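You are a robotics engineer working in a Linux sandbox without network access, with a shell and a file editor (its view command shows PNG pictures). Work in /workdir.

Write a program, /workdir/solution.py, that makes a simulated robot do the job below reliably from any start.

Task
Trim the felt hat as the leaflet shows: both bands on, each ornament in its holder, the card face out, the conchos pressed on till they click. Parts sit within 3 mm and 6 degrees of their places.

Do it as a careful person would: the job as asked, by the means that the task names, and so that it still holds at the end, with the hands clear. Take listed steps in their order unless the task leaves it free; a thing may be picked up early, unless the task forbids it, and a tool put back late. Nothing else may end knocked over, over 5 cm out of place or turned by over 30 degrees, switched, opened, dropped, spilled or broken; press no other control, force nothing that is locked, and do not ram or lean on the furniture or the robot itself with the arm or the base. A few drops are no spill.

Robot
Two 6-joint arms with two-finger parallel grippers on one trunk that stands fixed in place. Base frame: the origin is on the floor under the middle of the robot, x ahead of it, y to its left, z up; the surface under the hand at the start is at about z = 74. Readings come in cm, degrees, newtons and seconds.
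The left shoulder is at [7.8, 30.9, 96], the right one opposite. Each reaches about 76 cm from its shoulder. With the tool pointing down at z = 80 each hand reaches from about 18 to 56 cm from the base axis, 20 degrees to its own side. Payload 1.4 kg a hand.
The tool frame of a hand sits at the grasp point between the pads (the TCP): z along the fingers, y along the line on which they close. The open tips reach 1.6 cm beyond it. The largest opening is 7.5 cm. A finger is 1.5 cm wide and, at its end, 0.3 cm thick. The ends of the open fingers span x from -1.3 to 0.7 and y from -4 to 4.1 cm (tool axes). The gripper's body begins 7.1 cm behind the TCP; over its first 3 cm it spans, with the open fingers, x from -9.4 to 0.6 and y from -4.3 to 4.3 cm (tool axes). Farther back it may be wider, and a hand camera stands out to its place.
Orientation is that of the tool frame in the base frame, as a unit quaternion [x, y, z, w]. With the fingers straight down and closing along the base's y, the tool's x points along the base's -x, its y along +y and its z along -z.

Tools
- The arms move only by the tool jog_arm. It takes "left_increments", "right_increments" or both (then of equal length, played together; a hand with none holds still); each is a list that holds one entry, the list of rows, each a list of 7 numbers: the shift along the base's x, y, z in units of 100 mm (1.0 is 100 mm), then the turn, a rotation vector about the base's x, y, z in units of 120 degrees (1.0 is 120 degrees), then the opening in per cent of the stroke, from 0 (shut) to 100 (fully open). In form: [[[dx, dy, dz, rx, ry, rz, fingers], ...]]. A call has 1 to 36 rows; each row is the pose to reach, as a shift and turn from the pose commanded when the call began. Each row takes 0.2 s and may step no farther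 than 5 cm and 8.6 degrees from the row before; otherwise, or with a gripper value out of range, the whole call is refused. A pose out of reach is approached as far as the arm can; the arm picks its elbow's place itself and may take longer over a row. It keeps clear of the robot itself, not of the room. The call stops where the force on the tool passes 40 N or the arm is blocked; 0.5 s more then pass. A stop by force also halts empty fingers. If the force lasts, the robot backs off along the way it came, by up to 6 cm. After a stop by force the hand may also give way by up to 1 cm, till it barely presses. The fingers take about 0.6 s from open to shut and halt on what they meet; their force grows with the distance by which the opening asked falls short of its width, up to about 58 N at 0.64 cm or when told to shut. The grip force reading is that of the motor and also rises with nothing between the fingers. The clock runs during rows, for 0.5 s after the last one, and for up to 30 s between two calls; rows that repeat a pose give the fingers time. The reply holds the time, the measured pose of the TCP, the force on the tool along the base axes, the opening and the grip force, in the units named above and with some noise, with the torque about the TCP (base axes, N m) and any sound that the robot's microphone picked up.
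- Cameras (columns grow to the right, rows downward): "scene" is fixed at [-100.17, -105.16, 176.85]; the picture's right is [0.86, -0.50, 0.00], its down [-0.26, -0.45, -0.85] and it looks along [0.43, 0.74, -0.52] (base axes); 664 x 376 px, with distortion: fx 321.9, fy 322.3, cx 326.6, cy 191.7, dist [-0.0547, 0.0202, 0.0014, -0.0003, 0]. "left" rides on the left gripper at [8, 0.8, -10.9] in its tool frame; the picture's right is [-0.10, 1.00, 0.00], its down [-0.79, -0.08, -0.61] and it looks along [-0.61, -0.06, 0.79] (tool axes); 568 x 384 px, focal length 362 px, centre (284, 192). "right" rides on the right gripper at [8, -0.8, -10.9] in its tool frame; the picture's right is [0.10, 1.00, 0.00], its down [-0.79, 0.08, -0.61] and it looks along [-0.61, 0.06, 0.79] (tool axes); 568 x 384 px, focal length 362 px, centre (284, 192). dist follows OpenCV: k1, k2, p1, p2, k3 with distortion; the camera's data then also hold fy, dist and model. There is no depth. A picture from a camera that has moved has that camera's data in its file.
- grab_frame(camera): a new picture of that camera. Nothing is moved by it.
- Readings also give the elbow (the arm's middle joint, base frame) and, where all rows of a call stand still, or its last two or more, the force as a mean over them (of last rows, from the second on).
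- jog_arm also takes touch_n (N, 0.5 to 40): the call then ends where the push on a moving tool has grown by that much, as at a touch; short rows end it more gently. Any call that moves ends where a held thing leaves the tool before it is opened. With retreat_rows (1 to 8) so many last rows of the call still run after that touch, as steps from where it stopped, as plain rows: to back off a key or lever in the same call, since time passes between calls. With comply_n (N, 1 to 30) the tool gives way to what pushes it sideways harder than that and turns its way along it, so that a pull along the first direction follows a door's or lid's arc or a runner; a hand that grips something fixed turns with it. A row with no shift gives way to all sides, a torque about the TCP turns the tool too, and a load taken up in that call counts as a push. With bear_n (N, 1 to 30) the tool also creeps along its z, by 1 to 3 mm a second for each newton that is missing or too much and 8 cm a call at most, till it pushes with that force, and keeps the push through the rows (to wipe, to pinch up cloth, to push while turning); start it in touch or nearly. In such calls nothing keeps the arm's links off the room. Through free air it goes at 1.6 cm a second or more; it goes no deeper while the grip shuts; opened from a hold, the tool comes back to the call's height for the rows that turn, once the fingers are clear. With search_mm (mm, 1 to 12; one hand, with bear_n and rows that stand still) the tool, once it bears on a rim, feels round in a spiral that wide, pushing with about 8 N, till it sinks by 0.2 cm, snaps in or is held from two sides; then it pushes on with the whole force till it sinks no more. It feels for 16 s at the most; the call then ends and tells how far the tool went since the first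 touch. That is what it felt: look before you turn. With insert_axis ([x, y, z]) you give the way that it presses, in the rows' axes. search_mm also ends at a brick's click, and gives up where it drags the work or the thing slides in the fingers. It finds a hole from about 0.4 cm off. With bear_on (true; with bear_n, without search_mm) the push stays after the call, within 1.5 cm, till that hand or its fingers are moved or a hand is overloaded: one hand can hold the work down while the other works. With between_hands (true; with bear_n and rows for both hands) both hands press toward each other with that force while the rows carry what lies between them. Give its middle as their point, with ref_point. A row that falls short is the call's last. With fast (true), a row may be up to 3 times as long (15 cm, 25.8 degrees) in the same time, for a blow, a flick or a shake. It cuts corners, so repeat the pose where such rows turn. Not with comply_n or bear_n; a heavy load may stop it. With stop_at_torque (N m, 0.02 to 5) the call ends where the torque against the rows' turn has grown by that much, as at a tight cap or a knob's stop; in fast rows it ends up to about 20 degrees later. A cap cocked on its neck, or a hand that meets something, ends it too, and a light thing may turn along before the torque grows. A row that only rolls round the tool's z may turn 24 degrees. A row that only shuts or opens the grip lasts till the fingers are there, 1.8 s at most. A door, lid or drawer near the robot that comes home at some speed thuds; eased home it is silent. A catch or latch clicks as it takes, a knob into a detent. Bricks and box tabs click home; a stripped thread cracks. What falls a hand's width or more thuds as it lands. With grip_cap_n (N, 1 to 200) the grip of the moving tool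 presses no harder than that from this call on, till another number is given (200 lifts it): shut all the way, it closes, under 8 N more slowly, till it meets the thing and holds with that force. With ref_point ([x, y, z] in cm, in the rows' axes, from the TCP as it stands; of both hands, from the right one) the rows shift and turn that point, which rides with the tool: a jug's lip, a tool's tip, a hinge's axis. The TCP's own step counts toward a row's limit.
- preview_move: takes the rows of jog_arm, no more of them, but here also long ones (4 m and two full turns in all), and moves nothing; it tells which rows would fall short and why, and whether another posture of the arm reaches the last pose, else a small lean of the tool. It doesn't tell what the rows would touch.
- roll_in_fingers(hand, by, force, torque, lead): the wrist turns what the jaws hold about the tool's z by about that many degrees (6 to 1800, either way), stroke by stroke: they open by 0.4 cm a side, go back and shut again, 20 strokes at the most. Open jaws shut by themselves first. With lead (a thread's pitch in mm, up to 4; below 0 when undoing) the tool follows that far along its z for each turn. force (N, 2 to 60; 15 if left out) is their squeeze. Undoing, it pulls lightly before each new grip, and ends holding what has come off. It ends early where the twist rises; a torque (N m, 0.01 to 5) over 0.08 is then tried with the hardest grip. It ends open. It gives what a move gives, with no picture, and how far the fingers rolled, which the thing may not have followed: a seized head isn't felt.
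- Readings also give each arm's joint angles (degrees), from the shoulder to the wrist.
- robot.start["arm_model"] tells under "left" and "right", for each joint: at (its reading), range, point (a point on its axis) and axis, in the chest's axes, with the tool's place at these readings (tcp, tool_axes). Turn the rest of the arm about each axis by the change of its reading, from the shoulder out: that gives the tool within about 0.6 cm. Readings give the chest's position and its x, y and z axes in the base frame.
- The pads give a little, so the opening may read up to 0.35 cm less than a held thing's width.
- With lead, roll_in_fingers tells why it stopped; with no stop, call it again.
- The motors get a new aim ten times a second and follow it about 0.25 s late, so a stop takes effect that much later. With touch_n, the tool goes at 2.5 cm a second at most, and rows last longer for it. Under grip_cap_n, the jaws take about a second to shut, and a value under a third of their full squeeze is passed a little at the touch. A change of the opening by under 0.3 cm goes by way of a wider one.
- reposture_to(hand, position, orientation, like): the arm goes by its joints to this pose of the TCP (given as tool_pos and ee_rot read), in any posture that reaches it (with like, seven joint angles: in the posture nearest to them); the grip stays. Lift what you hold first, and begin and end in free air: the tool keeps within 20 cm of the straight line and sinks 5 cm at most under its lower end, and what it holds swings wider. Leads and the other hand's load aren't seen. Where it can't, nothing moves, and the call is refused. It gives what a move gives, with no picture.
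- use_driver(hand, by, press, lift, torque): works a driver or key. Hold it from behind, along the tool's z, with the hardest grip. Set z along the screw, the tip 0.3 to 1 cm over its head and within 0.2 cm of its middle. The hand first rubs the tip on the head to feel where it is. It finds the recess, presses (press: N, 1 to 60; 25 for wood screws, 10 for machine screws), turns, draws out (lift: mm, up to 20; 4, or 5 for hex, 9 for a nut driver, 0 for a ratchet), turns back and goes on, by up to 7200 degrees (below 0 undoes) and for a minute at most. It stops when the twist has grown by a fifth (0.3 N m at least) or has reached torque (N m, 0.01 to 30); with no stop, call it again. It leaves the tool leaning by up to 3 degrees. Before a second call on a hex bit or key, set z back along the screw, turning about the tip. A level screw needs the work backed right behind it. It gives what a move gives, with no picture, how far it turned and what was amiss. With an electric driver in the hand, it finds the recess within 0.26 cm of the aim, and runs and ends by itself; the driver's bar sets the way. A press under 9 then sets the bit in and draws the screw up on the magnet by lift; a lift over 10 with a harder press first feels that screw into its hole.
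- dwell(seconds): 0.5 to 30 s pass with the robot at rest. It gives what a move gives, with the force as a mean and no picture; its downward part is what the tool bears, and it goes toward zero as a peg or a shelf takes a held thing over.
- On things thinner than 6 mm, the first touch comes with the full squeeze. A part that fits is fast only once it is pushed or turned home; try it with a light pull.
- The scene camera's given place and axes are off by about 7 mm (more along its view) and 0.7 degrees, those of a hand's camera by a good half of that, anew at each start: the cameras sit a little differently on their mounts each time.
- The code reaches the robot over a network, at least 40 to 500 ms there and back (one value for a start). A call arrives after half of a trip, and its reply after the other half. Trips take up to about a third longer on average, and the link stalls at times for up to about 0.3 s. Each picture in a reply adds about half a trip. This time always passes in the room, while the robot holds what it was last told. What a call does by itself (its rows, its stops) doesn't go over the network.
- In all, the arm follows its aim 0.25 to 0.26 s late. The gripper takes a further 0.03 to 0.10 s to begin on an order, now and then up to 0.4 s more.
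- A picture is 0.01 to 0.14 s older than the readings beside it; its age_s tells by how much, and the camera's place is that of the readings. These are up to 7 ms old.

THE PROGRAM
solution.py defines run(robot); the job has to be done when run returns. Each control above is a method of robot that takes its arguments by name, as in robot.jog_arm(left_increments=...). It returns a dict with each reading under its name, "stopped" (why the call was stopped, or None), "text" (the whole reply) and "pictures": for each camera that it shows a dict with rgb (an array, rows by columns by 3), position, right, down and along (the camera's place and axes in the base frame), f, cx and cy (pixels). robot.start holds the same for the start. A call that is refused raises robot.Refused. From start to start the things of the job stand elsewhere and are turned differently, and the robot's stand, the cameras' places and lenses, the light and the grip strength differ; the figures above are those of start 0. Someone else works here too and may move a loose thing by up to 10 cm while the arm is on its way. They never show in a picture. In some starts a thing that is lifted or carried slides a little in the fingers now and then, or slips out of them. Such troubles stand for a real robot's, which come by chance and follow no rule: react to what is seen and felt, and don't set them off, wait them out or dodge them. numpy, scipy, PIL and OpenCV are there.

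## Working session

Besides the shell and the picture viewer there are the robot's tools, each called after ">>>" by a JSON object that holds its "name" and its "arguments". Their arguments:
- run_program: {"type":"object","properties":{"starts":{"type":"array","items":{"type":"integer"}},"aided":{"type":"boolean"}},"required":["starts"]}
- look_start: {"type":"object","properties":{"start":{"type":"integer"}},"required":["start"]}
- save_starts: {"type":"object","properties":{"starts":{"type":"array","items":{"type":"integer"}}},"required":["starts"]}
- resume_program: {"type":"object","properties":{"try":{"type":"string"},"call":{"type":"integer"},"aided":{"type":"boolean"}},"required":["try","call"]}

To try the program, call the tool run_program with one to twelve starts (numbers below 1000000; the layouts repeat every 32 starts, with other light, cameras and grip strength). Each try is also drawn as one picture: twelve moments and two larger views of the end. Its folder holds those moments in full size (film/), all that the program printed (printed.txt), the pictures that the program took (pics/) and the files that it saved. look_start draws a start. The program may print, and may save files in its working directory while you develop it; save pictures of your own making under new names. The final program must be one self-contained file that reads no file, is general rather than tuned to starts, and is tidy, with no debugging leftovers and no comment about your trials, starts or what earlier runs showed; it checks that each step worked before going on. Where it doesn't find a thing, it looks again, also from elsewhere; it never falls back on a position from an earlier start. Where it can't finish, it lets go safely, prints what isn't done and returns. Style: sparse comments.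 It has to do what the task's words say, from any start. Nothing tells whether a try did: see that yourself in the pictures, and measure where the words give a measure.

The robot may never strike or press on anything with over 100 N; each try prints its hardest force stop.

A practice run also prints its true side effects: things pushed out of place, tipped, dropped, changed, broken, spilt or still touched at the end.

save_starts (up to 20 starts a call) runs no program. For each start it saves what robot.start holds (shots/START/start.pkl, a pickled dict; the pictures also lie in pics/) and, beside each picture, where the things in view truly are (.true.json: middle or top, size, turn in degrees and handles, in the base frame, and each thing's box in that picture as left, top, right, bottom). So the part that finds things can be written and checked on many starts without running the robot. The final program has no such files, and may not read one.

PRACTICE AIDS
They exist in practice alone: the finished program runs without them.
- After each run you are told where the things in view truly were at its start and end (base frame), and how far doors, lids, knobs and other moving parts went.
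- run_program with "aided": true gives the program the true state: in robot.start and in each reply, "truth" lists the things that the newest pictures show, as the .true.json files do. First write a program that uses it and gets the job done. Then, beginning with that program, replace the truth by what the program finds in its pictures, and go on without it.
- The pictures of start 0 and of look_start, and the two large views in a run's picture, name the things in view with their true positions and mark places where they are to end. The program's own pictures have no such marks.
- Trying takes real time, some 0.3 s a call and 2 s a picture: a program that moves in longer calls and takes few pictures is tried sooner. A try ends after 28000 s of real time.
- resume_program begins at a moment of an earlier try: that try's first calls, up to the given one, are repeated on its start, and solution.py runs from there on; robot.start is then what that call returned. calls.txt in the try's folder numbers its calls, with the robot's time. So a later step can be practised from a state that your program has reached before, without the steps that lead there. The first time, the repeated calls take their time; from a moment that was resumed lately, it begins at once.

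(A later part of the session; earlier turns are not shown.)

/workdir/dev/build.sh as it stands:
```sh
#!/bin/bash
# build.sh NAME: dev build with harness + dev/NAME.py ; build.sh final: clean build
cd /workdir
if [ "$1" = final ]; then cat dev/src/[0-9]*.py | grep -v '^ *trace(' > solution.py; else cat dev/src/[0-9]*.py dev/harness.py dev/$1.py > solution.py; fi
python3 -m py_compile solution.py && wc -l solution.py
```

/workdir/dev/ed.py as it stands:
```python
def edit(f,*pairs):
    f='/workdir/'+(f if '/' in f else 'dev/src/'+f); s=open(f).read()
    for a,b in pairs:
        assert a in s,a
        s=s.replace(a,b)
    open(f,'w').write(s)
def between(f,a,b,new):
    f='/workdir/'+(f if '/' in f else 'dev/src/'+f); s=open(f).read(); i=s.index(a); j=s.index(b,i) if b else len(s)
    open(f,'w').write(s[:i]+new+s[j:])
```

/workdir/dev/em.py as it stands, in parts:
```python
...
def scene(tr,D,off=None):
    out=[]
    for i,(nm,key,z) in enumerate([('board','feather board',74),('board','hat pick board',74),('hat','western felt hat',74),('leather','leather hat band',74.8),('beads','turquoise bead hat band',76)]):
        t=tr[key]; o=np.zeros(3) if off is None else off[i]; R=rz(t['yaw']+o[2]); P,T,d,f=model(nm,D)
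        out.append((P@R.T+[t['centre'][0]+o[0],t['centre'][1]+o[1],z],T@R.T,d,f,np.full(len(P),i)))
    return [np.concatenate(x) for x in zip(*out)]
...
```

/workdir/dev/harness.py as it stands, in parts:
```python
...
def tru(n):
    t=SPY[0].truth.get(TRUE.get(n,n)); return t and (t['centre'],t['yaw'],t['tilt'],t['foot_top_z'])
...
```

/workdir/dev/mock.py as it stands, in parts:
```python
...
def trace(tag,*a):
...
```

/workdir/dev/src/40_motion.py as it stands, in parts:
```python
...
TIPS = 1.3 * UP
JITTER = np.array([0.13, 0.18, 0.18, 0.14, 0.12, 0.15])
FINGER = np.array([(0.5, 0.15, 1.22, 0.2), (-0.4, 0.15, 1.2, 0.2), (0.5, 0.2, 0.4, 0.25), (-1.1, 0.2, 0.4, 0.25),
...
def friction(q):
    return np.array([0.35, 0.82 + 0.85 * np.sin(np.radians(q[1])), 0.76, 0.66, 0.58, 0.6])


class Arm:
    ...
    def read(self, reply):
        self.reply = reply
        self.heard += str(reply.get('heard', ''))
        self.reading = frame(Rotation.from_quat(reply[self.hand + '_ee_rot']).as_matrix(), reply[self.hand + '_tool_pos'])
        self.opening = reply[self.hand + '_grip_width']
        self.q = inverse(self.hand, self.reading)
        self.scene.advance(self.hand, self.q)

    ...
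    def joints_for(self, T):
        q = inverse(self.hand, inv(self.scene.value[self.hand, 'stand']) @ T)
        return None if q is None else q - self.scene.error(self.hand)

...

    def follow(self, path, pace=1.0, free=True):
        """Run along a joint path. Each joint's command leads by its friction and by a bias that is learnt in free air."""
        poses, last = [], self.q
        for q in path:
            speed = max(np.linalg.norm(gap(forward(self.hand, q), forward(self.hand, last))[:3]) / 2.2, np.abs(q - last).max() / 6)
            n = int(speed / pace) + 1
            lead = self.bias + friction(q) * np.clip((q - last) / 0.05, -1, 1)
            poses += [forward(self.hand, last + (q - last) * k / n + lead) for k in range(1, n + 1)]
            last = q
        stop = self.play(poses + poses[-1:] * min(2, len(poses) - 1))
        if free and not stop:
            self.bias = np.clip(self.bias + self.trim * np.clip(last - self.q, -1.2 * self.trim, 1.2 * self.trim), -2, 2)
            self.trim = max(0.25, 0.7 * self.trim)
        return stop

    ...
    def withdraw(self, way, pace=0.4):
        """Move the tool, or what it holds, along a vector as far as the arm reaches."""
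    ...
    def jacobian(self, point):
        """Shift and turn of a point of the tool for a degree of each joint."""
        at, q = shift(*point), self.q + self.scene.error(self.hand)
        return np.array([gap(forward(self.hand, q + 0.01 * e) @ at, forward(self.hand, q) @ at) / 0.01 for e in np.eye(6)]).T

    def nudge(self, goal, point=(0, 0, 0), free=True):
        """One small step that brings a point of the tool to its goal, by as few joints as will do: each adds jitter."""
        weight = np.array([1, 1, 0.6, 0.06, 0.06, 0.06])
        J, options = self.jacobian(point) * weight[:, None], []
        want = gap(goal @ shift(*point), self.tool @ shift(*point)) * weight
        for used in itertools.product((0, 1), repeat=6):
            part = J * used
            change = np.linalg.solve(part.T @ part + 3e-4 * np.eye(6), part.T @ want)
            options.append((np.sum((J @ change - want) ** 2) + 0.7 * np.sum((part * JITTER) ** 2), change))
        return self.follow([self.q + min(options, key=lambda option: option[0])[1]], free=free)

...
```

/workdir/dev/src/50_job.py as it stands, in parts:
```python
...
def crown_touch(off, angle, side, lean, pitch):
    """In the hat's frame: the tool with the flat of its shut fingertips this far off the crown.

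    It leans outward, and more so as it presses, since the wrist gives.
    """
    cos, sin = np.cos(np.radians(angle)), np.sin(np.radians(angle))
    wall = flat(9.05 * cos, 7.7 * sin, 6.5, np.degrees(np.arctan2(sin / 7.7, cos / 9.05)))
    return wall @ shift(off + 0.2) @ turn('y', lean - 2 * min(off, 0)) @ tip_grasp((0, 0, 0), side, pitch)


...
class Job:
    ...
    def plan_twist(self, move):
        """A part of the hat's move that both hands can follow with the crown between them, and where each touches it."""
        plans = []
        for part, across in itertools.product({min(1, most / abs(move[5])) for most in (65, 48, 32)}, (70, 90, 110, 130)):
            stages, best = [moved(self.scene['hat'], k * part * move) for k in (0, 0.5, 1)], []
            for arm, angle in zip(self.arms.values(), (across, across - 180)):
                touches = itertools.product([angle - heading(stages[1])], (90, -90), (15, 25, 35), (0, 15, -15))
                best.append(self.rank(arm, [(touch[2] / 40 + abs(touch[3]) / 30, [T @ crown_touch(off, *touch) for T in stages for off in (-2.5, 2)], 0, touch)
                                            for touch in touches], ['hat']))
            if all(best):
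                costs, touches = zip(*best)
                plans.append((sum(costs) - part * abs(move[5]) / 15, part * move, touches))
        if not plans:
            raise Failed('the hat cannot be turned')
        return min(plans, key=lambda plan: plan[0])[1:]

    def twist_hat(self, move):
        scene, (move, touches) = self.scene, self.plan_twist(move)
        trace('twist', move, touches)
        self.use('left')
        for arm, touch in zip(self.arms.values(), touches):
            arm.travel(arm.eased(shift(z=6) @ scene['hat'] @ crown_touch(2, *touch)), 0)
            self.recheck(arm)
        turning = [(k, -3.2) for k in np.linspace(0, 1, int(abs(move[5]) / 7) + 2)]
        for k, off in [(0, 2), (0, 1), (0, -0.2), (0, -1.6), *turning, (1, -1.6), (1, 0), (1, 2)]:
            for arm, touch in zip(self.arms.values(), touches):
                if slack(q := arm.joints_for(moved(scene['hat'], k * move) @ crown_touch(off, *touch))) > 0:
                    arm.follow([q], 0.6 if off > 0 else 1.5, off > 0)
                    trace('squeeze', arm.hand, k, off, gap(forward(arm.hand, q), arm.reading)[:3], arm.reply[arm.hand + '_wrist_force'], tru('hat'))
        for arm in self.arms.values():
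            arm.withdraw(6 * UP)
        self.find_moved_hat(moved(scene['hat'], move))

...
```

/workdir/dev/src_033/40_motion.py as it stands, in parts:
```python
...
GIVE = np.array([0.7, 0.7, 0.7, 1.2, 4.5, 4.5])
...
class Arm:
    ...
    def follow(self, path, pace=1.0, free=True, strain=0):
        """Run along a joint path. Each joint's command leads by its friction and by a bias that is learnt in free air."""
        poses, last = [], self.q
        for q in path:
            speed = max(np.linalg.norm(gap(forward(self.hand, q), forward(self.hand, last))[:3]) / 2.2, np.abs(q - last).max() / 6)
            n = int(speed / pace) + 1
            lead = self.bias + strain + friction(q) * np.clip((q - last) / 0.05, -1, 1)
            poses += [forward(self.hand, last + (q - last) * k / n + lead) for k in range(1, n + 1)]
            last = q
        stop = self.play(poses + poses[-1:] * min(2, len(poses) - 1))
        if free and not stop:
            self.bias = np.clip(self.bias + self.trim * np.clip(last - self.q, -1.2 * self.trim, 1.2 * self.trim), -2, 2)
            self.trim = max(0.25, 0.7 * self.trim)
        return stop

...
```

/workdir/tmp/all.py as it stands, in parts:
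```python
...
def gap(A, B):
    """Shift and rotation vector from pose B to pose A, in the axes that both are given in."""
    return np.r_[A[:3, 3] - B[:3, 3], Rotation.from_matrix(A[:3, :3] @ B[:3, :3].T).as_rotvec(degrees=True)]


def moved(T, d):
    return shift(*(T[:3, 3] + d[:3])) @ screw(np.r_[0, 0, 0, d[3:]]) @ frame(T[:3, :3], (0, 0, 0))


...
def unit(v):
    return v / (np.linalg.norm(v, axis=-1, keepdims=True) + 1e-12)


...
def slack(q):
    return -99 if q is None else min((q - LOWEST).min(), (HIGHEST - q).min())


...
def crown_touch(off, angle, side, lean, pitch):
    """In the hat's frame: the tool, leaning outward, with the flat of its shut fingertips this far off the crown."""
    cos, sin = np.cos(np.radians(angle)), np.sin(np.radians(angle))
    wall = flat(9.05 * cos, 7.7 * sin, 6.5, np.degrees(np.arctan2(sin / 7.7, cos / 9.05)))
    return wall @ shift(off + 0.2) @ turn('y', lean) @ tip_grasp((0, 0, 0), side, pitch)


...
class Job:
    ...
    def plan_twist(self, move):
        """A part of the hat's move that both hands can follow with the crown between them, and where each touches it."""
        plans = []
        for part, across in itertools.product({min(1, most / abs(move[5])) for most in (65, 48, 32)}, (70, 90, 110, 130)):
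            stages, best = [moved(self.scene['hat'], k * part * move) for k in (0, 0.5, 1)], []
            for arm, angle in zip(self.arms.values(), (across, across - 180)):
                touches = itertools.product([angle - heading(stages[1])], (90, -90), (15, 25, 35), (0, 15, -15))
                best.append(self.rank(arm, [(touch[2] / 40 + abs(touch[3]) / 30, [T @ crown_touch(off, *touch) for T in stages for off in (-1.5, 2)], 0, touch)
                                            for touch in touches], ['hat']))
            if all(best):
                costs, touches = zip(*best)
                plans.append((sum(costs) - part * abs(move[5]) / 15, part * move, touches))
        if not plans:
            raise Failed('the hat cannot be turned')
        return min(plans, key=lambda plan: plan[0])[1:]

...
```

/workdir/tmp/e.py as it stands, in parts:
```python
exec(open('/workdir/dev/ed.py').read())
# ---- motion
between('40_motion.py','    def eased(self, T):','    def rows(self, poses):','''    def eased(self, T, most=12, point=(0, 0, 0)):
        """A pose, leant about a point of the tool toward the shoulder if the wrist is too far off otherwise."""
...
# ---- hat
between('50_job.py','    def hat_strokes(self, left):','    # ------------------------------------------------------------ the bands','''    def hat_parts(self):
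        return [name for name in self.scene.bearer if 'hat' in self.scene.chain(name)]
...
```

>>> {"name": "run_program", "arguments": {"starts": [235,244], "aided": true}}

```text
start 235: the program ran to its end; ended at 269 s after 178 calls; force stops 0; side effects: none; picture: runs/037_start235/film.png
truly, at the start (base frame, cm): western felt hat middle [34.9, -4.8, 79.6], turned 5.0 degrees; leather hat band middle [28.8, 27.6, 76.2], turned -90.0 degrees; turquoise bead hat band middle [25.0, -35.1, 76.0], turned -91.0 degrees; barred pheasant feather middle [44.1, 30.8, 82.6], turned -90.0 degrees; teal feather middle [44.4, 19.2, 82.0], turned -90.0 degrees; red feather middle [44.2, 36.6, 81.4], turned -90.0 degrees; dried button flower middle [44.2, 25.0, 80.3], turned -90.0 degrees; heart hat pick middle [41.4, -32.2, 78.5], turned -90.0 degrees; small playing card middle [41.2, -26.6, 77.8], turned -91.0 degrees; silver concho middle [42.7, 44.4, 74.5], turned -31.0 degrees; silver concho middle [49.2, 40.5, 74.5], turned -160.0 degrees; feather board middle [32.5, 28.0, 75.9], turned -90.0 degrees; hat pick board middle [29.5, -35.2, 75.5], turned -91.0 degrees; hat trimming leaflet middle [67.2, -2.7, 87.3], turned -98.0 degrees
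truly, at the end (base frame, cm): western felt hat middle [34.8, -4.2, 79.6], turned -92.0 degrees; leather hat band middle [28.8, 27.6, 76.2], turned -90.0 degrees; turquoise bead hat band middle [25.0, -35.1, 76.0], turned -91.0 degrees; barred pheasant feather middle [44.1, 30.8, 82.6], turned -90.0 degrees; teal feather middle [44.4, 19.2, 82.0], turned -90.0 degrees; red feather middle [44.2, 36.6, 81.4], turned -90.0 degrees; star hat pick middle [41.3, -43.8, 78.7], turned -90.0 degrees; daisy hat pick middle [41.3, -38.0, 78.6], turned -90.0 degrees; small playing card middle [41.2, -26.6, 77.8], turned -91.0 degrees; silver concho middle [42.7, 44.4, 74.5], turned -31.0 degrees; hat pick board middle [29.5, -35.2, 75.5], turned -91.0 degrees; feather board middle [32.5, 28.0, 75.9], turned -90.0 degrees
True 264

start 244: the program ran to its end; ended at 718 s after 361 calls; force stops 2, the hardest at 40 N; side effects: none; picture: runs/037_start244/film.png
truly, at the start (base frame, cm): western felt hat middle [43.2, -21.2, 79.6], turned -4.0 degrees; leather hat band middle [38.8, 12.6, 76.2], turned -90.0 degrees; turquoise bead hat band middle [38.0, -51.0, 76.0], turned -90.0 degrees; barred pheasant feather middle [54.1, 15.8, 82.6], turned -90.0 degrees; teal feather middle [54.4, 4.2, 82.0], turned -90.0 degrees; dried button flower middle [54.2, 10.0, 80.3], turned -90.0 degrees; heart hat pick middle [54.5, -48.0, 78.5], turned -90.0 degrees; small playing card middle [54.2, -42.3, 77.8], turned -90.0 degrees; silver concho middle [35.7, 26.8, 74.5], turned -116.0 degrees; silver concho middle [62.4, -1.4, 74.5], turned -73.0 degrees; silver concho middle [50.4, -2.5, 74.5], turned -4.0 degrees; hat pick board middle [42.5, -51.0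, 75.5], turned -90.0 degrees; feather board middle [42.5, 13.0, 75.9], turned -90.0 degrees
truly, at the end (base frame, cm): western felt hat middle [44.8, -23.5, 79.6], turned -87.0 degrees; leather hat band middle [38.8, 12.6, 76.2], turned -90.0 degrees; turquoise bead hat band middle [38.2, -52.2, 76.0], turned -91.0 degrees; barred pheasant feather middle [54.1, 15.8, 82.6], turned -90.0 degrees; teal feather middle [54.4, 4.2, 82.0], turned -90.0 degrees; heart hat pick middle [54.7, -49.3, 78.5], turned -90.0 degrees; daisy hat pick middle [54.6, -55.1, 78.6], turned -90.0 degrees; small playing card middle [54.4, -43.7, 77.8], turned -90.0 degrees; silver concho middle [62.4, -1.4, 74.5], turned -73.0 degrees; silver concho middle [50.4, -2.5, 74.5], turned -4.0 degrees; hat pick board middle [42.7, -52.3, 75.5], turned -90.0 degrees
318 630 FAILED hat the hat does not turn
True 711
```

```bash
cd /workdir; grep -hE "twist|found hat|stop|STOP" runs/037_start235/trace.txt runs/037_start244/trace.txt | cut -c1-200; grep -E "twist|squeeze" runs/037_start244/trace.txt | cut -c1-150 | sed -n 1,40p; grep -n -iE "force|stop" runs/037_start244/calls.txt | head
```

```text
[26 95s] found hat [34.91 -4.76 74.  ] 5.34 | ((34.90 -4.80 79.60) 5.00 0 (74.00 85.20))
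[61 117s] twist [  0.   0.   0.  -0.  -0. -65.] ((137.04 -90 15 0) (-42.96 90 15 0))
[110 191s] found hat [34.99 -4.14 74.  ] -54.53 | ((34.90 -4.20 79.60) -55.00 0 (74.00 85.20))
[133 197s] twist [  0.02  -0.59   0.    -0.    -0.   -35.5 ] ((182.25 -90 15 0) (2.25 90 15 0))
[174 259s] found hat [34.85 -4.15 74.  ] -91.00 | ((34.80 -4.20 79.60) -92.00 0 (74.00 85.20))
[26 97s] found hat [ 43.03 -21.57  74.  ] -4.07 | ((43.20 -21.20 79.60) -4.00 0 (74.00 85.20))
[32 118s] twist [  0.   0.   0.  -0.   0. -65.] ((146.70 -90 25 15) (-33.30 90 15 15))
[83 201s] found hat [ 39.3  -20.37  74.  ] -32.92 | ((39.40 -19.90 79.60) -33.00 0 (74.00 85.20))
[91 210s] twist [  3.21  -1.11  -0.    -0.     0.   -48.  ] ((166.70 -90 35 0) (-13.30 90 15 0))
[105 240s] CALL ["left joints allow a turn about the tool's z of: [220.0, -20.0]", 'stops so far: 1, the hardest at 40 N', 'stopped in row 1 (left hand): the force on the tool passed its limit at 40 N
[135 289s] found hat [ 39.76 -22.44  74.  ] -37.05 | ((39.70 -22.00 79.60) -37.00 0 (74.00 85.20))
[142 297s] twist [  3.08   0.75  -0.     0.    -0.   -48.  ] ((170.81 -90 35 0) (-9.19 90 15 0))
[156 327s] CALL ["left joints allow a turn about the tool's z of: [220.0, -20.0]", 'stops so far: 2, the hardest at 40 N', 'stopped in row 1 (left hand): the force on the tool passed its limit at 40 N
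[186 378s] found hat [ 41.09 -22.94  74.  ] -46.72 | ((41.00 -22.50 79.60) -47.00 0 (74.00 85.20))
[191 386s] twist [  2.13   1.23  -0.     0.     0.   -43.56] ((178.22 -90 35 0) (-1.78 90 15 0))
[234 464s] found hat [ 40.56 -22.69  74.  ] -57.20 | ((40.20 -22.20 79.60) -57.00 0 (74.00 85.20))
[238 470s] twist [  2.7    0.59  -0.    -0.    -0.   -32.  ] ((183.03 -90 25 0) (3.03 90 15 0))
[278 547s] found hat [ 43.17 -22.92  74.  ] -71.84 | ((43.00 -22.50 79.60) -72.00 0 (74.00 85.20))
[280 553s] twist [  0.09   0.92  -0.    -0.    -0.   -18.32] ((190.84 -90 25 0) (10.84 90 15 0))
[316 624s] found hat [ 43.89 -23.04  74.  ] -80.73 | ((43.70 -22.70 79.60) -81.00 0 (74.00 85.20))
[322 636s] twist [ 0.    0.    0.   -0.   -0.   -9.66] ((195.17 -90 35 0) (15.17 90 15 0))
[357 705s] found hat [ 44.91 -23.81  74.  ] -87.05 | ((44.80 -23.50 79.60) -87.00 0 (74.00 85.20))
[32 118s] twist [  0.   0.   0.  -0.   0. -65.] ((146.70 -90 25 15) (-33.30 90 15 15))
[39 140s] squeeze left 0 2 [ 0.02 -0.16  0.24] (-0.90 -1.30 1.90) ((43.20 -21.20 79.60) -4.00 0 (74.00 85.20))
[40 142s] squeeze right 0 2 [0.16 0.23 0.17] (0.10 0.10 0.70) ((43.20 -21.20 79.60) -4.00 0 (74.00 85.20))
[41 144s] squeeze left 0 1 [-0.06  0.15 -0.2 ] (-2.40 5.00 1.00) ((43.20 -21.20 79.60) -4.00 0 (74.00 85.20))
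[42 145s] squeeze right 0 1 [0.08 0.22 0.03] (9.00 -0.50 -0.70) ((43.20 -21.20 79.60) -4.00 0 (74.00 85.20))
[43 146s] squeeze left 0 -0.20 [ 0.12 -0.05 -0.04] (-3.40 6.20 0.40) ((43.30 -21.30 79.60) -4.00 0 (74.00 85.20))
[44 147s] squeeze right 0 -0.20 [0.02 0.38 0.08] (7.90 -1.20 -1.10) ((43.30 -21.20 79.60) -3.00 0 (74.00 85.20))
[45 148s] squeeze left 0 -1.60 [ 0.96 -0.76  0.21] (-6.70 8.30 3.40) ((43.50 -21.30 79.60) -3.00 0 (74.00 85.20))
[46 149s] squeeze right 0 -1.60 [-1.15  1.17  0.04] (10.80 -3.20 -1.70) ((43.50 -21.30 79.60) -3.00 0 (74.00 85.20))
[47 150s] squeeze left 0.00 -3.20 [ 1.92 -1.63  1.05] (-7.40 9.10 1.00) ((43.70 -21.40 79.60) -2.00 0 (74.00 85.20))
[48 151s] squeeze right 0.00 -3.20 [-2.49  2.09 -0.02] (12.00 -3.10 -0.50) ((43.80 -21.40 79.60) -2.00 0 (74.00 85.20))
[49 152s] squeeze left 0.10 -3.20 [ 2.17 -1.46  1.41] (0.20 -5.40 -0.80) ((43.70 -21.20 79.60) -2.00 0 (74.00 85.20))
[50 153s] squeeze right 0.10 -3.20 [-2.56  1.66  0.01] (10.60 -1.60 -1.10) ((43.60 -21.30 79.60) -3.00 0 (74.00 85.20))
[51 154s] squeeze left 0.20 -3.20 [ 2.1  -1.48  1.45] (-0.40 -4.20 -0.40) ((43.60 -21.30 79.60) -3.00 0 (74.00 85.20))
[52 155s] squeeze right 0.20 -3.20 [-2.48  1.73  0.04] (11.10 -2.90 -1.30) ((43.30 -21.60 79.60) -5.00 0 (74.00 85.20))
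[53 156s] squeeze left 0.30 -3.20 [ 2.07 -1.54  1.43] (0.20 -3.90 -2.00) ((43.40 -21.40 79.60) -6.00 0 (74.00 85.20))
[54 157s] squeeze right 0.30 -3.20 [-2.45  1.75  0.03] (9.20 -4.30 -0.90) ((43.10 -21.70 79.60) -9.00 0 (74.00 85.20))
[55 158s] squeeze left 0.40 -3.20 [ 1.66 -1.98  1.59] (-6.70 5.80 2.90) ((43.30 -21.40 79.60) -11.00 0 (74.00 85.20))
[56 159s] squeeze right 0.40 -3.20 [-2.53  1.63  0.02] (9.70 -4.20 -1.70) ((43.00 -21.60 79.60) -12.00 0 (74.00 85.20))
[57 160s] squeeze left 0.50 -3.20 [ 1.87 -1.83  1.71] (-9.30 8.80 0.70) ((43.10 -21.50 79.60) -12.00 0 (74.00 85.20))
[58 162s] squeeze right 0.50 -3.20 [-2.4   1.77  0.03] (9.30 -4.00 -1.70) ((42.70 -21.70 79.60) -15.00 0 (74.00 85.20))
[59 163s] squeeze left 0.60 -3.20 [ 1.32 -2.01  1.73] (-8.50 9.30 1.50) ((42.70 -21.70 79.60) -16.00 0 (74.00 85.20))
[60 165s] squeeze right 0.60 -3.20 [-2.39  1.73 -0.  ] (8.40 -4.60 -2.10) ((42.30 -21.80 79.60) -17.00 0 (74.00 85.20))
[61 166s] squeeze left 0.70 -3.20 [ 1.1  -2.06  1.69] (-8.60 10.00 1.20) ((42.40 -21.70 79.60) -18.00 0 (74.00 85.20))
[62 167s] squeeze right 0.70 -3.20 [-1.46  1.92  0.02] (7.80 -5.60 -1.40) ((41.40 -21.60 79.60) -24.00 0 (74.00 85.20))
[63 168s] squeeze left 0.80 -3.20 [ 0.69 -2.18  1.47] (-7.80 8.30 0.00) ((41.30 -21.30 79.60) -25.00 0 (74.00 85.20))
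[64 169s] squeeze right 0.80 -3.20 [-0.92  1.46  0.02] (4.40 -4.50 -2.20) ((40.60 -20.90 79.60) -27.00 0 (74.00 85.20))
[65 170s] squeeze left 0.90 -3.20 [-0.08 -2.12  1.33] (-9.50 10.20 0.30) ((40.80 -20.80 79.60) -28.00 0 (74.00 85.20))
[66 171s] squeeze right 0.90 -3.20 [-0.69  1.2   0.04] (5.40 -5.10 -0.80) ((40.10 -20.50 79.60) -30.00 0 (74.00 85.20))
[67 173s] squeeze left 1.00 -3.20 [-0.44 -1.84  1.08] (-7.40 8.80 0.80) ((40.20 -20.30 79.60) -31.00 0 (74.00 85.20))
[68 174s] squeeze right 1.00 -3.20 [-0.26  1.02  0.03] (4.90 -3.20 -0.50) ((39.40 -20.10 79.60) -33.00 0 (74.00 85.20))
[69 175s] squeeze left 1 -1.60 [ 0.06 -0.33  0.59] (1.20 -0.60 -4.20) ((39.40 -19.90 79.60) -33.00 0 (74.00 85.20))
[70 176s] squeeze right 1 -1.60 [ 0.01 -0.01  0.04] (0.00 1.00 -3.50) ((39.40 -19.90 79.60) -33.00 0 (74.00 85.20))
[71 177s] squeeze left 1 0 [0.01 0.09 0.29] (-0.80 -1.50 -2.70) ((39.40 -19.90 79.60) -33.00 0 (74.00 85.20))
[72 178s] squeeze right 1 0 [ 0.04 -0.09  0.13] (0.10 0.90 -3.90) ((39.40 -19.90 79.60) -33.00 0 (74.00 85.20))
[73 179s] squeeze left 1 2 [-0.34 -0.34  0.25] (8.90 -6.40 -1.00) ((39.40 -19.90 79.60) -33.00 0 (74.00 85.20))
[74 180s] squeeze right 1 2 [0.19 0.16 0.26] (6.00 -0.30 -2.50) ((39.40 -19.90 79.60) -33.00 0 (74.00 85.20))
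[91 210s] twist [  3.21  -1.11  -0.    -0.     0.   -48.  ] ((166.70 -90 35 0) (-13.30 90 15 0))
[97 230s] squeeze left 0 2 [ 0.18 -0.11  0.14] (0.20 -0.20 2.30) ((39.40 -19.90 79.60) -33.00 0 (74.00 85.20))
[98 233s] squeeze right 0 2 [0.27 0.21 0.01] (-2.90 0.60 1.60) ((39.40 -19.90 79.60) -33.00 0 (74.00 85.20))
```

View /workdir/runs/037_start244/film.png

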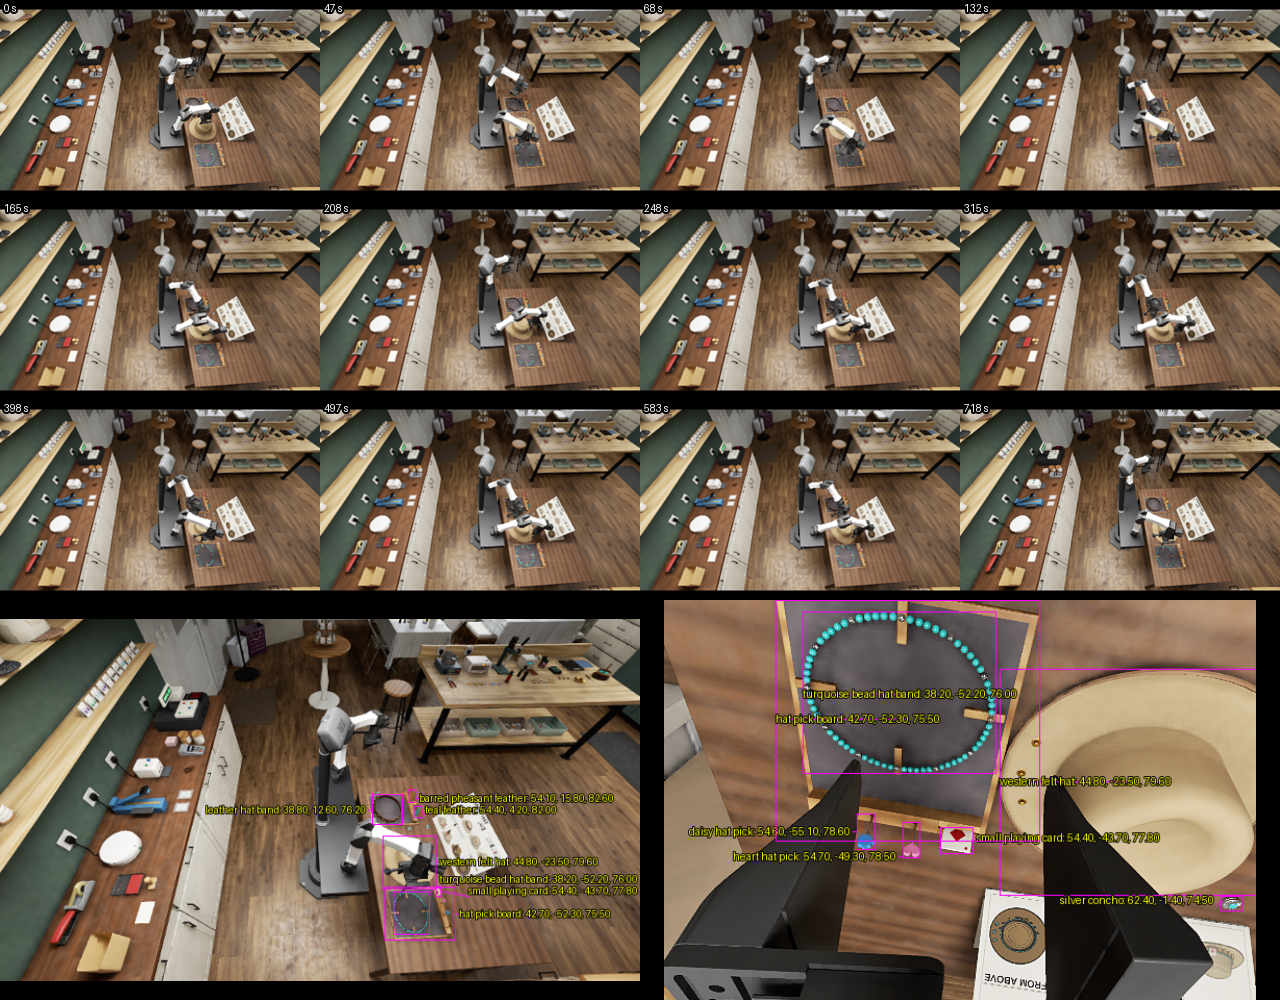

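```bash
cd /workdir; cat dev/joints.py | head -30; grep -E "CALL" runs/037_start244/trace.txt | cut -c1-330 | sed -n 1,14p; timeout 60 python3 dev/joints.py 037_start244 left 44 56 | cut -c1-200;  timeout 60 python3 dev/joints.py 037_start244 left 100 108 | cut -c1-200
```

```text
exec(open('/workdir/dev/load.py').read())
run,h,a,b=sys.argv[1],sys.argv[2],int(sys.argv[3]),int(sys.argv[4])
L=pickle.load(open(f'/workdir/runs/{run}/log.pkl','rb'))['log']
for e in L:
    if a<=e['n']<=b and e['name']!='grab_frame' and h+'_tool_pos' in e['r']:
        r=e['r']; rows=e['kw'].get(h+'_increments',[[]])[0]
        print(e['n'],e['name'][:4],len(rows),np.array(rows[-1][:6])*(10,10,10,120,120,120) if rows else '',np.array(r[h+'_tool_pos']),readq(r,h),r[h+'_wrist_force'],r.get('stopped') or '')
[105 240s] CALL ["left joints allow a turn about the tool's z of: [220.0, -20.0]", 'stops so far: 1, the hardest at 40 N', 'stopped in row 1 (left hand): the force on the tool passed its limit at 40 N (the readings are from after the stop); the commanded pose is now the mea']
[156 327s] CALL ["left joints allow a turn about the tool's z of: [220.0, -20.0]", 'stops so far: 2, the hardest at 40 N', 'stopped in row 1 (left hand): the force on the tool passed its limit at 40 N (the readings are from after the stop); the commanded pose is now the mea']
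44 jog_ 0  [ 35.49 -15.83  81.75] [-59.51  48.44  76.46  35.83  21.54 105.5 ] [-4.6, 6.8, 0.5] 
45 jog_ 1 [ 1.56 -1.12  0.19 -2.39 -3.72  0.41] [ 35.69 -16.06  81.47] [-59.5   49.25  75.73  35.44  21.74 104.76] [-6.7, 8.3, 3.4] 
46 jog_ 0  [ 35.73 -16.08  81.28] [-59.47  49.59  75.51  35.41  21.71 104.59] [-5.5, 8.5, 1.7] 
47 jog_ 1 [ 1.15 -0.99 -0.07 -2.09 -2.4   0.01] [ 35.88 -16.21  80.57] [-59.4   50.68  75.21  34.34  21.82 102.96] [-7.4, 9.1, 1.0] 
48 jog_ 0  [ 35.91 -16.26  80.51] [-59.44  50.87  75.02  34.33  21.94 102.98] [-6.9, 7.8, 3.6] 
49 jog_ 3 [ 0.1   0.51  1.88 -1.71 -0.02 -7.06] [ 36.06 -15.78  80.21] [-57.62  49.01  79.69  28.37  17.67  95.49] [0.2, -5.4, -0.8] 
50 jog_ 0  [ 36.03 -15.81  80.21] [-57.6   48.98  79.78  28.19  17.47  95.22] [-0.8, -5.6, -0.5] 
51 jog_ 1 [ 0.49  0.57 -0.01  0.06 -0.24 -6.52] [ 36.62 -15.2   80.16] [-55.47  48.13  81.78  25.05  13.51  88.36] [-0.4, -4.2, -0.4] 
52 jog_ 0  [ 36.59 -15.2   80.15] [-55.4   48.08  81.94  24.77  13.19  87.63] [-0.2, -3.3, -0.4] 
53 jog_ 1 [ 0.7   0.32  0.28 -0.28 -0.53 -6.51] [ 37.2  -14.65  80.17] [-53.42  47.96  82.22  23.57   9.46  81.43] [0.2, -3.9, -2.0] 
54 jog_ 0  [ 37.23 -14.6   80.18] [-53.25  47.94  82.26  23.34   9.04  79.99] [-0.1, -3.1, 0.3] 
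55 jog_ 1 [ 0.55  0.53 -2.13  1.44  0.96 -6.51] [ 38.21 -13.79  80.01] [-50.72  48.32  82.18  22.19   4.88  73.43] [-6.7, 5.8, 2.9] 
56 jog_ 0  [ 38.12 -13.88  80.02] [-50.71  48.41  82.02  22.13   4.32  72.46] [-7.5, 7.9, 2.6] 
100 jog_ 0  [ 31.61 -12.47  81.63] [-55.08  33.19 112.15  -0.27   3.68  94.18] [-2.7, 2.2, 1.4] 
101 jog_ 1 [ 0.8  -0.83 -0.09 -0.17 -0.22 -0.  ] [ 32.29 -13.17  81.46] [-54.86  35.06 109.24   0.9    3.57  93.96] [-4.0, 4.9, 1.5] 
102 jog_ 0  [ 32.36 -13.03  81.36] [-54.6   35.17 109.13   1.15   3.25  93.38] [-4.2, 4.3, 1.6] 
103 jog_ 1 [ 1.46 -1.18  0.19 -2.56 -3.41  0.68] [ 32.55 -13.17  80.27] [-54.62  37.18 108.31   0.4    3.59  92.78] [-5.3, 5.5, 3.1] 
104 jog_ 0  [ 32.61 -13.22  80.34] [-54.63  37.13 108.38   0.12   3.68  92.91] [-4.4, 4.7, 1.5] 
105 jog_ 1 [ 1.07 -1.17 -0.03 -2.85 -1.57  0.92] [ 32.21 -12.92  78.97] [-54.66  38.82 108.23   0.3    3.24  92.69] [0.7, -0.3, 0.2] stopped in row 1 (left hand): the force on the tool passed its limi
106 repo 0  [ 32.17 -12.92  78.95] [-54.68  38.82 108.25   0.28   3.21  92.58] [-0.4, 0.8, -0.3] 
107 jog_ 0  [ 32.16 -12.93  78.95] [-54.7   38.83 108.25   0.29   3.22  92.59] [-0.7, 0.6, 0.2] 
108 jog_ 3 [ 3.69 -2.13  1.95 -7.4  -4.89 -6.29] [ 32.84 -12.88  78.77] [-51.7   40.69 106.06   0.11  -3.92  84.86] [-8.5, 8.7, 3.2] 
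```

```bash
cd /workdir; python3 - <<'E'
exec(open('dev/ed.py').read())
edit('40_motion.py',
("JITTER = np","GIVE = np.array([0.4, 0.4, 0.4, 0.69, 2.6, 2.6])\nJITTER = np"),
("def follow(self, path, pace=1.0, free=True):","def follow(self, path, pace=1.0, free=True, strain=0.0):"),
("lead = self.bias + friction(q)","lead = self.bias + strain + friction(q)"),
("    def nudge(self,",'''    def bear(self, goal, force):
        """Step to a pose in which the fingertips press with this force: the soft joints are sent farther by what they give."""
        if slack(q := self.joints_for(goal)) > 0:
            self.follow([q], 1.2, not force.any(), GIVE * (force @ self.jacobian(TIPS)[:3]))

    def nudge(self,'''))
edit('50_job.py',
('''the tool with the flat of its shut fingertips this far off the crown.

    It leans outward, and more so as it presses, since the wrist gives.
    """''','''the tool, leaning outward, with the flat of its shut fingertips this far off the crown."""'''),
("lean - 2 * min(off, 0)","lean"),
("(-2.5, 2)]","(-1.5, 2)]"))
between('50_job.py',"        turning = [(k, -3.2)","        for arm in self.arms.values():\n            arm.withdraw(6",'''        turning = [(k, -0.2, 8) for k in np.linspace(0, 1, int(abs(move[5]) / 7) + 2)]
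        for k, off, force in [(0, 2, 0), (0, 0.8, 0), (0, 0, 0.5), (0, -0.2, 4), *turning, (1, 0, 4), (1, 0.3, 0.5), (1, 2, 0)]:
            hat = moved(scene['hat'], k * move)
            for arm, touch in zip(self.arms.values(), touches):
                goal = hat @ crown_touch(off, *touch)
                arm.bear(goal, force * unit((hat - goal)[:3, 3] * (1, 1, 0)))
                trace('squeeze', arm.hand, k, off, gap(goal, arm.tool)[:3], arm.reply[arm.hand + '_wrist_force'], tru('hat'))
''')
E
dev/build.sh hat
```

```text
2291 solution.py
```

>>> {"name": "run_program", "arguments": {"starts": [244,224], "aided": true}}

```text
start 244: the program ran to its end; ended at 1441 s after 1222 calls; force stops 0; side effects: none; picture: runs/038_start244/film.png
truly, at the start (base frame, cm): western felt hat middle [43.2, -21.2, 79.6], turned -4.0 degrees; leather hat band middle [38.8, 12.6, 76.2], turned -90.0 degrees; turquoise bead hat band middle [38.0, -51.0, 76.0], turned -90.0 degrees; barred pheasant feather middle [54.1, 15.8, 82.6], turned -90.0 degrees; teal feather middle [54.4, 4.2, 82.0], turned -90.0 degrees; dried button flower middle [54.2, 10.0, 80.3], turned -90.0 degrees; heart hat pick middle [54.5, -48.0, 78.5], turned -90.0 degrees; small playing card middle [54.2, -42.3, 77.8], turned -90.0 degrees; silver concho middle [35.7, 26.8, 74.5], turned -116.0 degrees; silver concho middle [62.4, -1.4, 74.5], turned -73.0 degrees; silver concho middle [50.4, -2.5, 74.5], turned -4.0 degrees; hat pick board middle [42.5, -51.0, 75.5], turned -90.0 degrees; feather board middle [42.5, 13.0, 75.9], turned -90.0 degrees
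truly, at the end (base frame, cm): western felt hat middle [24.8, -19.3, 79.6], turned -86.0 degrees; leather hat band middle [38.8, 12.6, 76.2], turned -90.0 degrees; turquoise bead hat band middle [38.0, -51.0, 76.0], turned -90.0 degrees; barred pheasant feather middle [54.1, 15.8, 82.6], turned -90.0 degrees; teal feather middle [54.4, 4.2, 82.0], turned -90.0 degrees; heart hat pick middle [54.5, -48.0, 78.5], turned -90.0 degrees; daisy hat pick middle [54.5, -53.7, 78.6], turned -90.0 degrees; small playing card middle [54.2, -42.3, 77.8], turned -90.0 degrees; silver concho middle [62.4, -1.4, 74.5], turned -73.0 degrees; silver concho middle [50.4, -2.5, 74.5], turned -4.0 degrees; hat pick board middle [42.5, -51.0, 75.5], turned -90.0 degrees
380 618 FAILED hat the hat does not turn
956 1175 FAILED hat the hat does not turn
True 1435

start 224: the program ran to its end; ended at 512 s after 251 calls; force stops 0; side effects: none; picture: runs/038_start224/film.png
truly, at the start (base frame, cm): western felt hat middle [38.7, -17.4, 79.6], turned 90.0 degrees; leather hat band middle [33.8, 12.6, 76.2], turned -90.0 degrees; turquoise bead hat band middle [33.7, -48.8, 76.0], turned -88.0 degrees; barred pheasant feather middle [49.1, 15.8, 82.6], turned -90.0 degrees; teal feather middle [49.4, 4.2, 82.0], turned -90.0 degrees; red feather middle [49.2, 21.6, 81.4], turned -90.0 degrees; dried button flower middle [49.2, 10.0, 80.3], turned -90.0 degrees; star hat pick middle [50.5, -56.6, 78.7], turned -87.0 degrees; heart hat pick middle [50.0, -45.0, 78.5], turned -88.0 degrees; daisy hat pick middle [50.3, -50.8, 78.6], turned -87.0 degrees; small playing card middle [49.5, -39.4, 77.8], turned -88.0 degrees; silver concho middle [26.5, 27.3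, 74.5], turned -142.0 degrees; hat pick board middle [38.2, -48.6, 75.5], turned -88.0 degrees; feather board middle [37.5, 13.0, 75.9], turned -90.0 degrees
truly, at the end (base frame, cm): western felt hat middle [38.1, -16.9, 79.6], turned -89.0 degrees; leather hat band middle [33.8, 12.6, 76.2], turned -90.0 degrees; turquoise bead hat band middle [33.7, -48.8, 76.0], turned -88.0 degrees; barred pheasant feather middle [49.1, 15.8, 82.6], turned -90.0 degrees; teal feather middle [49.4, 4.2, 82.0], turned -90.0 degrees; red feather middle [49.2, 21.6, 81.4], turned -90.0 degrees; dried button flower middle [49.2, 10.0, 80.3], turned -90.0 degrees; heart hat pick middle [50.0, -45.0, 78.5], turned -88.0 degrees; daisy hat pick middle [50.3, -50.8, 78.6], turned -87.0 degrees; small playing card middle [49.5, -39.4, 77.8], turned -88.0 degrees; silver concho middle [60.1, 9.8, 74.5], turned -86.0 degrees; hat pick board middle [38.2, -48.6, 75.5], turned -88.0 degrees; feather board middle [37.5, 13.0, 75.9], turned -90.0 degrees
True 504
```

```bash
cd /workdir; grep -hE "twist|found hat|CALL" runs/038_start244/trace.txt runs/038_start224/trace.txt | cut -c1-200; grep -E "twist|squeeze" runs/038_start244/trace.txt | cut -c1-130 | sed -n 1,36p
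```

```text
[26 97s] found hat [ 43.06 -21.44  74.  ] -4.20 | ((43.20 -21.20 79.60) -4.00 0 (74.00 85.20))
[32 116s] twist [  0.   0.   0.  -0.   0. -65.] ((146.55 -90 35 15) (-33.45 90 15 15))
[82 201s] found hat [ 35.19 -21.49  74.  ] 2.82 | ((35.20 -21.30 79.60) 4.00 0 (74.00 85.20))
[95 209s] twist [  4.15   0.03  -0.    -0.     0.   -48.  ] ((130.46 -90 35 0) (-49.54 90 15 0))
[138 284s] found hat [ 32.01 -22.81  74.  ] 13.47 | ((31.90 -22.70 79.60) 14.00 0 (74.00 85.20))
[167 293s] twist [  3.47   0.44   0.    -0.     0.   -32.  ] ((112.03 -90 25 0) (-67.97 90 15 0))
[206 366s] found hat [ 35.23 -21.96  74.  ] -14.63 | ((35.20 -21.80 79.60) -14.00 0 (74.00 85.20))
[216 372s] twist [  5.05   0.35   0.    -0.     0.   -48.  ] ((147.73 -90 35 0) (-32.27 90 15 0))
[260 448s] found hat [ 32.13 -23.26  74.  ] -0.15 | ((32.00 -23.10 79.60) 0.00 0 (74.00 85.20))
[283 456s] twist [  3.95   0.63   0.    -0.     0.   -32.  ] ((125.73 -90 25 0) (-54.27 90 15 0))
[322 526s] found hat [ 35.49 -22.25  74.  ] -23.11 | ((35.50 -22.10 79.60) -23.00 0 (74.00 85.20))
[335 535s] twist [  5.54   0.6    0.    -0.     0.   -48.  ] ((156.63 -90 35 0) (-23.37 90 15 0))
[378 612s] found hat [ 32.46 -22.58  74.  ] -6.56 | ((32.30 -22.60 79.60) -6.00 0 (74.00 85.20))
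[430 629s] twist [  0.   0.   0.  -0.  -0. -48.] ((139.86 -90 15 0) (-40.14 90 15 0))
[473 710s] found hat [ 32.4  -22.31  74.  ] -44.85 | ((32.30 -22.10 79.60) -45.00 0 (74.00 85.20))
[500 718s] twist [  0.16  -0.32  -0.    -0.     0.   -45.55] ((177.23 -90 35 -15) (-2.77 90 15 0))
[543 793s] found hat [ 25.57 -22.87  74.  ] -36.61 | ((25.50 -22.80 79.60) -36.00 0 (74.00 85.20))
[603 800s] twist [  4.07   0.18   0.    -0.     0.   -32.  ] ((142.27 -90 35 0) (-37.73 90 15 -15))
[643 883s] found hat [ 24.89 -21.47  74.  ] -25.88 | ((24.90 -21.30 79.60) -26.00 0 (74.00 85.20))
[707 892s] twist [  5.59  -0.86  -0.    -0.     0.   -48.  ] ((139.57 -90 35 0) (-40.43 90 15 -15))
[751 982s] found hat [ 25.   -20.79  74.  ] -23.17 | ((24.90 -20.60 79.60) -23.00 0 (74.00 85.20))
[815 991s] twist [  3.55  -0.88  -0.    -0.    -0.   -32.  ] ((128.83 -90 35 0) (-51.17 90 25 -15))
[855 1076s] found hat [ 24.98 -20.46  74.  ] -19.68 | ((25.00 -20.30 79.60) -20.00 0 (74.00 85.20))
[914 1084s] twist [  3.38  -0.97  -0.    -0.     0.   -32.  ] ((125.42 -90 35 0) (-54.58 90 15 -15))
[954 1169s] found hat [ 25.01 -20.03  74.  ] -17.98 | ((25.00 -19.90 79.60) -18.00 0 (74.00 85.20))
[1018 1186s] twist [  0.   0.   0.  -0.   0. -32.] ((143.73 -90 15 -15) (-36.27 90 15 -15))
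[1057 1265s] found hat [ 25.02 -19.46  74.  ] -43.24 | ((25.00 -19.40 79.60) -43.00 0 (74.00 85.20))
[1104 1278s] twist [ -0.02  -0.35   0.    -0.     0.   -32.  ] ((169.31 -90 15 -15) (-10.69 90 15 -15))
[1143 1350s] found hat [ 25.04 -19.26  74.  ] -67.18 | ((25.00 -19.10 79.60) -67.00 0 (74.00 85.20))
[1180 1361s] twist [ -0.11  -0.75   0.    -0.    -0.   -22.78] ((188.61 -90 15 -15) (8.61 90 15 -15))
[1217 1429s] found hat [ 24.81 -19.47  74.  ] -85.84 | ((24.80 -19.30 79.60) -86.00 0 (74.00 85.20))
[25 97s] found hat [ 38.48 -17.55  74.  ] 89.94 | ((38.70 -17.40 79.60) 90.00 0 (74.00 85.20))
[39 121s] twist [ 0.  0.  0. -0. -0. 65.] ((-12.70 -90 35 0) (-192.70 90 15 0))
[88 211s] found hat [ 39.41 -15.94  74.  ] 142.09 | ((39.40 -15.80 79.60) 142.00 0 (74.00 85.20))
[99 223s] twist [-0.39 -0.82  0.    0.   -0.   65.  ] ((-64.74 -90 35 0) (-244.74 90 15 0))
[148 313s] found hat [ 39.77 -15.35  74.  ] -163.66 | ((39.70 -15.20 79.60) -163.00 0 (74.00 85.20))
[159 322s] twist [-1.06 -1.94  0.    0.   -0.   65.  ] ((220.94 -90 25 15) (40.94 90 15 0))
[210 421s] found hat [ 38.72 -16.83  74.  ] -101.92 | ((38.50 -16.60 79.60) -102.00 0 (74.00 85.20))
[214 434s] twist [-0.08 -0.65  0.    0.    0.   12.37] ((206.19 -90 15 0) (26.19 90 15 0))
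[247 498s] found hat [ 38.19 -17.08  74.  ] -89.04 | ((38.10 -16.90 79.60) -89.00 0 (74.00 85.20))
[32 116s] twist [  0.   0.   0.  -0.   0. -65.] ((146.55 -90 35 15) (-33.45 90 15 15))
[39 138s] squeeze left 0 2 [-0.18 -0.17  0.37] (0.40 0.50 2.10) ((43.20 -21.20 79.60) -4.00 0 (74.00 85.20))
[40 140s] squeeze right 0 2 [-0.4   0.15 -0.66] (8.30 0.10 0.00) ((43.20 -21.20 79.60) -4.00 0 (74.00 85.20))
[41 141s] squeeze left 0 0.80 [-0.08  0.33 -0.2 ] (-4.10 4.90 1.30) ((43.20 -21.20 79.60) -4.00 0 (74.00 85.20))
[42 142s] squeeze right 0 0.80 [-0.08  0.11  0.23] (9.70 -0.50 -0.90) ((43.20 -21.20 79.60) -4.00 0 (74.00 85.20))
[43 143s] squeeze left 0 0 [-0.2  -0.1  -0.17] (-2.80 5.30 0.70) ((43.30 -21.30 79.60) -4.00 0 (74.00 85.20))
[44 144s] squeeze right 0 0 [0.02 0.24 0.11] (9.10 -1.10 -0.80) ((43.30 -21.30 79.60) -4.00 0 (74.00 85.20))
[45 145s] squeeze left 0 -0.20 [-0.41  0.   -0.55] (-3.40 5.90 0.70) ((43.50 -21.50 79.60) -2.00 0 (74.00 85.20))
[46 146s] squeeze right 0 -0.20 [-0.34  0.28  0.1 ] (10.10 -2.10 0.40) ((43.50 -21.50 79.60) -2.00 0 (74.00 85.20))
[47 147s] squeeze left 0.00 -0.20 [-0.48 -0.05 -0.57] (-2.10 2.50 1.50) ((43.50 -21.50 79.60) -2.00 0 (74.00 85.20))
[48 148s] squeeze right 0.00 -0.20 [-0.27  0.16  0.12] (11.30 -5.50 1.60) ((43.50 -21.50 79.60) -2.00 0 (74.00 85.20))
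[49 150s] squeeze left 0.10 -0.20 [-1.06 -0.72 -0.85] (1.90 -3.90 -1.00) ((43.30 -21.00 79.60) -2.00 0 (74.00 85.20))
[50 151s] squeeze right 0.10 -0.20 [-0.59 -0.91  0.22] (9.70 -2.00 -0.30) ((43.30 -21.10 79.60) -2.00 0 (74.00 85.20))
[51 152s] squeeze left 0.20 -0.20 [-0.82 -0.32 -0.64] (2.50 -4.20 -1.00) ((43.20 -21.10 79.60) -2.00 0 (74.00 85.20))
[52 153s] squeeze right 0.20 -0.20 [-0.64 -1.15  0.26] (9.30 -2.00 -0.50) ((42.70 -21.40 79.60) -2.00 0 (74.00 85.20))
[53 155s] squeeze left 0.30 -0.20 [-0.76  0.04 -0.75] (-0.30 0.50 2.50) ((42.50 -21.50 79.60) -2.00 0 (74.00 85.20))
[54 156s] squeeze right 0.30 -0.20 [-0.45 -1.45  0.29] (8.20 -1.00 -1.30) ((41.70 -21.80 79.60) -1.00 0 (74.00 85.20))
[55 157s] squeeze left 0.40 -0.20 [-0.36  0.48 -1.07] (-2.50 2.60 1.80) ((41.20 -21.90 79.60) 0.00 0 (74.00 85.20))
[56 158s] squeeze right 0.40 -0.20 [-0.08 -1.83  0.26] (6.70 -1.50 -1.20) ((40.30 -22.10 79.60) 0.00 0 (74.00 85.20))
[57 159s] squeeze left 0.50 -0.20 [-0.27  1.06 -1.83] (-6.10 6.50 1.00) ((40.10 -22.20 79.60) 1.00 0 (74.00 85.20))
[58 160s] squeeze right 0.50 -0.20 [ 0.2  -2.19  0.09] (6.50 -1.30 -0.60) ((38.90 -22.20 79.60) 2.00 0 (74.00 85.20))
[59 162s] squeeze left 0.60 -0.20 [-0.12  1.8  -2.37] (-5.60 5.00 1.50) ((38.70 -22.40 79.60) 3.00 0 (74.00 85.20))
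[60 163s] squeeze right 0.60 -0.20 [ 0.01 -2.72  0.02] (6.60 -1.60 -0.90) ((37.90 -22.30 79.60) 4.00 0 (74.00 85.20))
[61 164s] squeeze left 0.70 -0.20 [ 0.46  2.17 -2.29] (-6.90 4.50 0.70) ((37.80 -22.40 79.60) 4.00 0 (74.00 85.20))
[62 166s] squeeze right 0.70 -0.20 [ 0.17 -3.13 -0.25] (6.90 -0.70 -0.50) ((36.90 -22.00 79.60) 4.00 0 (74.00 85.20))
[63 167s] squeeze left 0.80 -0.20 [ 0.83  2.18 -2.04] (-5.40 3.60 1.50) ((36.80 -22.20 79.60) 4.00 0 (74.00 85.20))
[64 169s] squeeze right 0.80 -0.20 [ 0.25 -3.12 -0.34] (5.50 -0.90 -0.60) ((36.20 -21.80 79.60) 4.00 0 (74.00 85.20))
[65 170s] squeeze left 0.90 -0.20 [ 1.3   2.48 -1.8 ] (-7.30 4.80 1.20) ((36.10 -21.90 79.60) 4.00 0 (74.00 85.20))
[66 171s] squeeze right 0.90 -0.20 [-0.02 -3.1  -0.47] (5.20 0.00 -0.20) ((35.70 -21.60 79.60) 4.00 0 (74.00 85.20))
[67 173s] squeeze left 1.00 -0.20 [ 1.84  2.55 -1.57] (-8.50 6.40 0.40) ((35.70 -21.60 79.60) 4.00 0 (74.00 85.20))
[68 174s] squeeze right 1.00 -0.20 [-0.27 -3.   -0.68] (6.00 -0.80 -0.70) ((35.20 -21.30 79.60) 4.00 0 (74.00 85.20))
[69 175s] squeeze left 1 0 [ 1.08  0.98 -0.4 ] (-5.30 3.10 0.80) ((35.20 -21.30 79.60) 4.00 0 (74.00 85.20))
[70 177s] squeeze right 1 0 [-0.16 -1.44 -0.21] (-1.50 0.80 1.20) ((35.20 -21.30 79.60) 4.00 0 (74.00 85.20))
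[71 178s] squeeze left 1 0.30 [ 0.08 -0.    0.05] (8.10 -5.60 -1.30) ((35.20 -21.30 79.60) 4.00 0 (74.00 85.20))
[72 179s] squeeze right 1 0.30 [-0.17 -0.27 -0.07] (-0.60 0.60 -2.70) ((35.20 -21.30 79.60) 4.00 0 (74.00 85.20))
[73 180s] squeeze left 1 2 [-0.39 -0.32  0.3 ] (8.90 -6.10 -1.40) ((35.20 -21.30 79.60) 4.00 0 (74.00 85.20))
```

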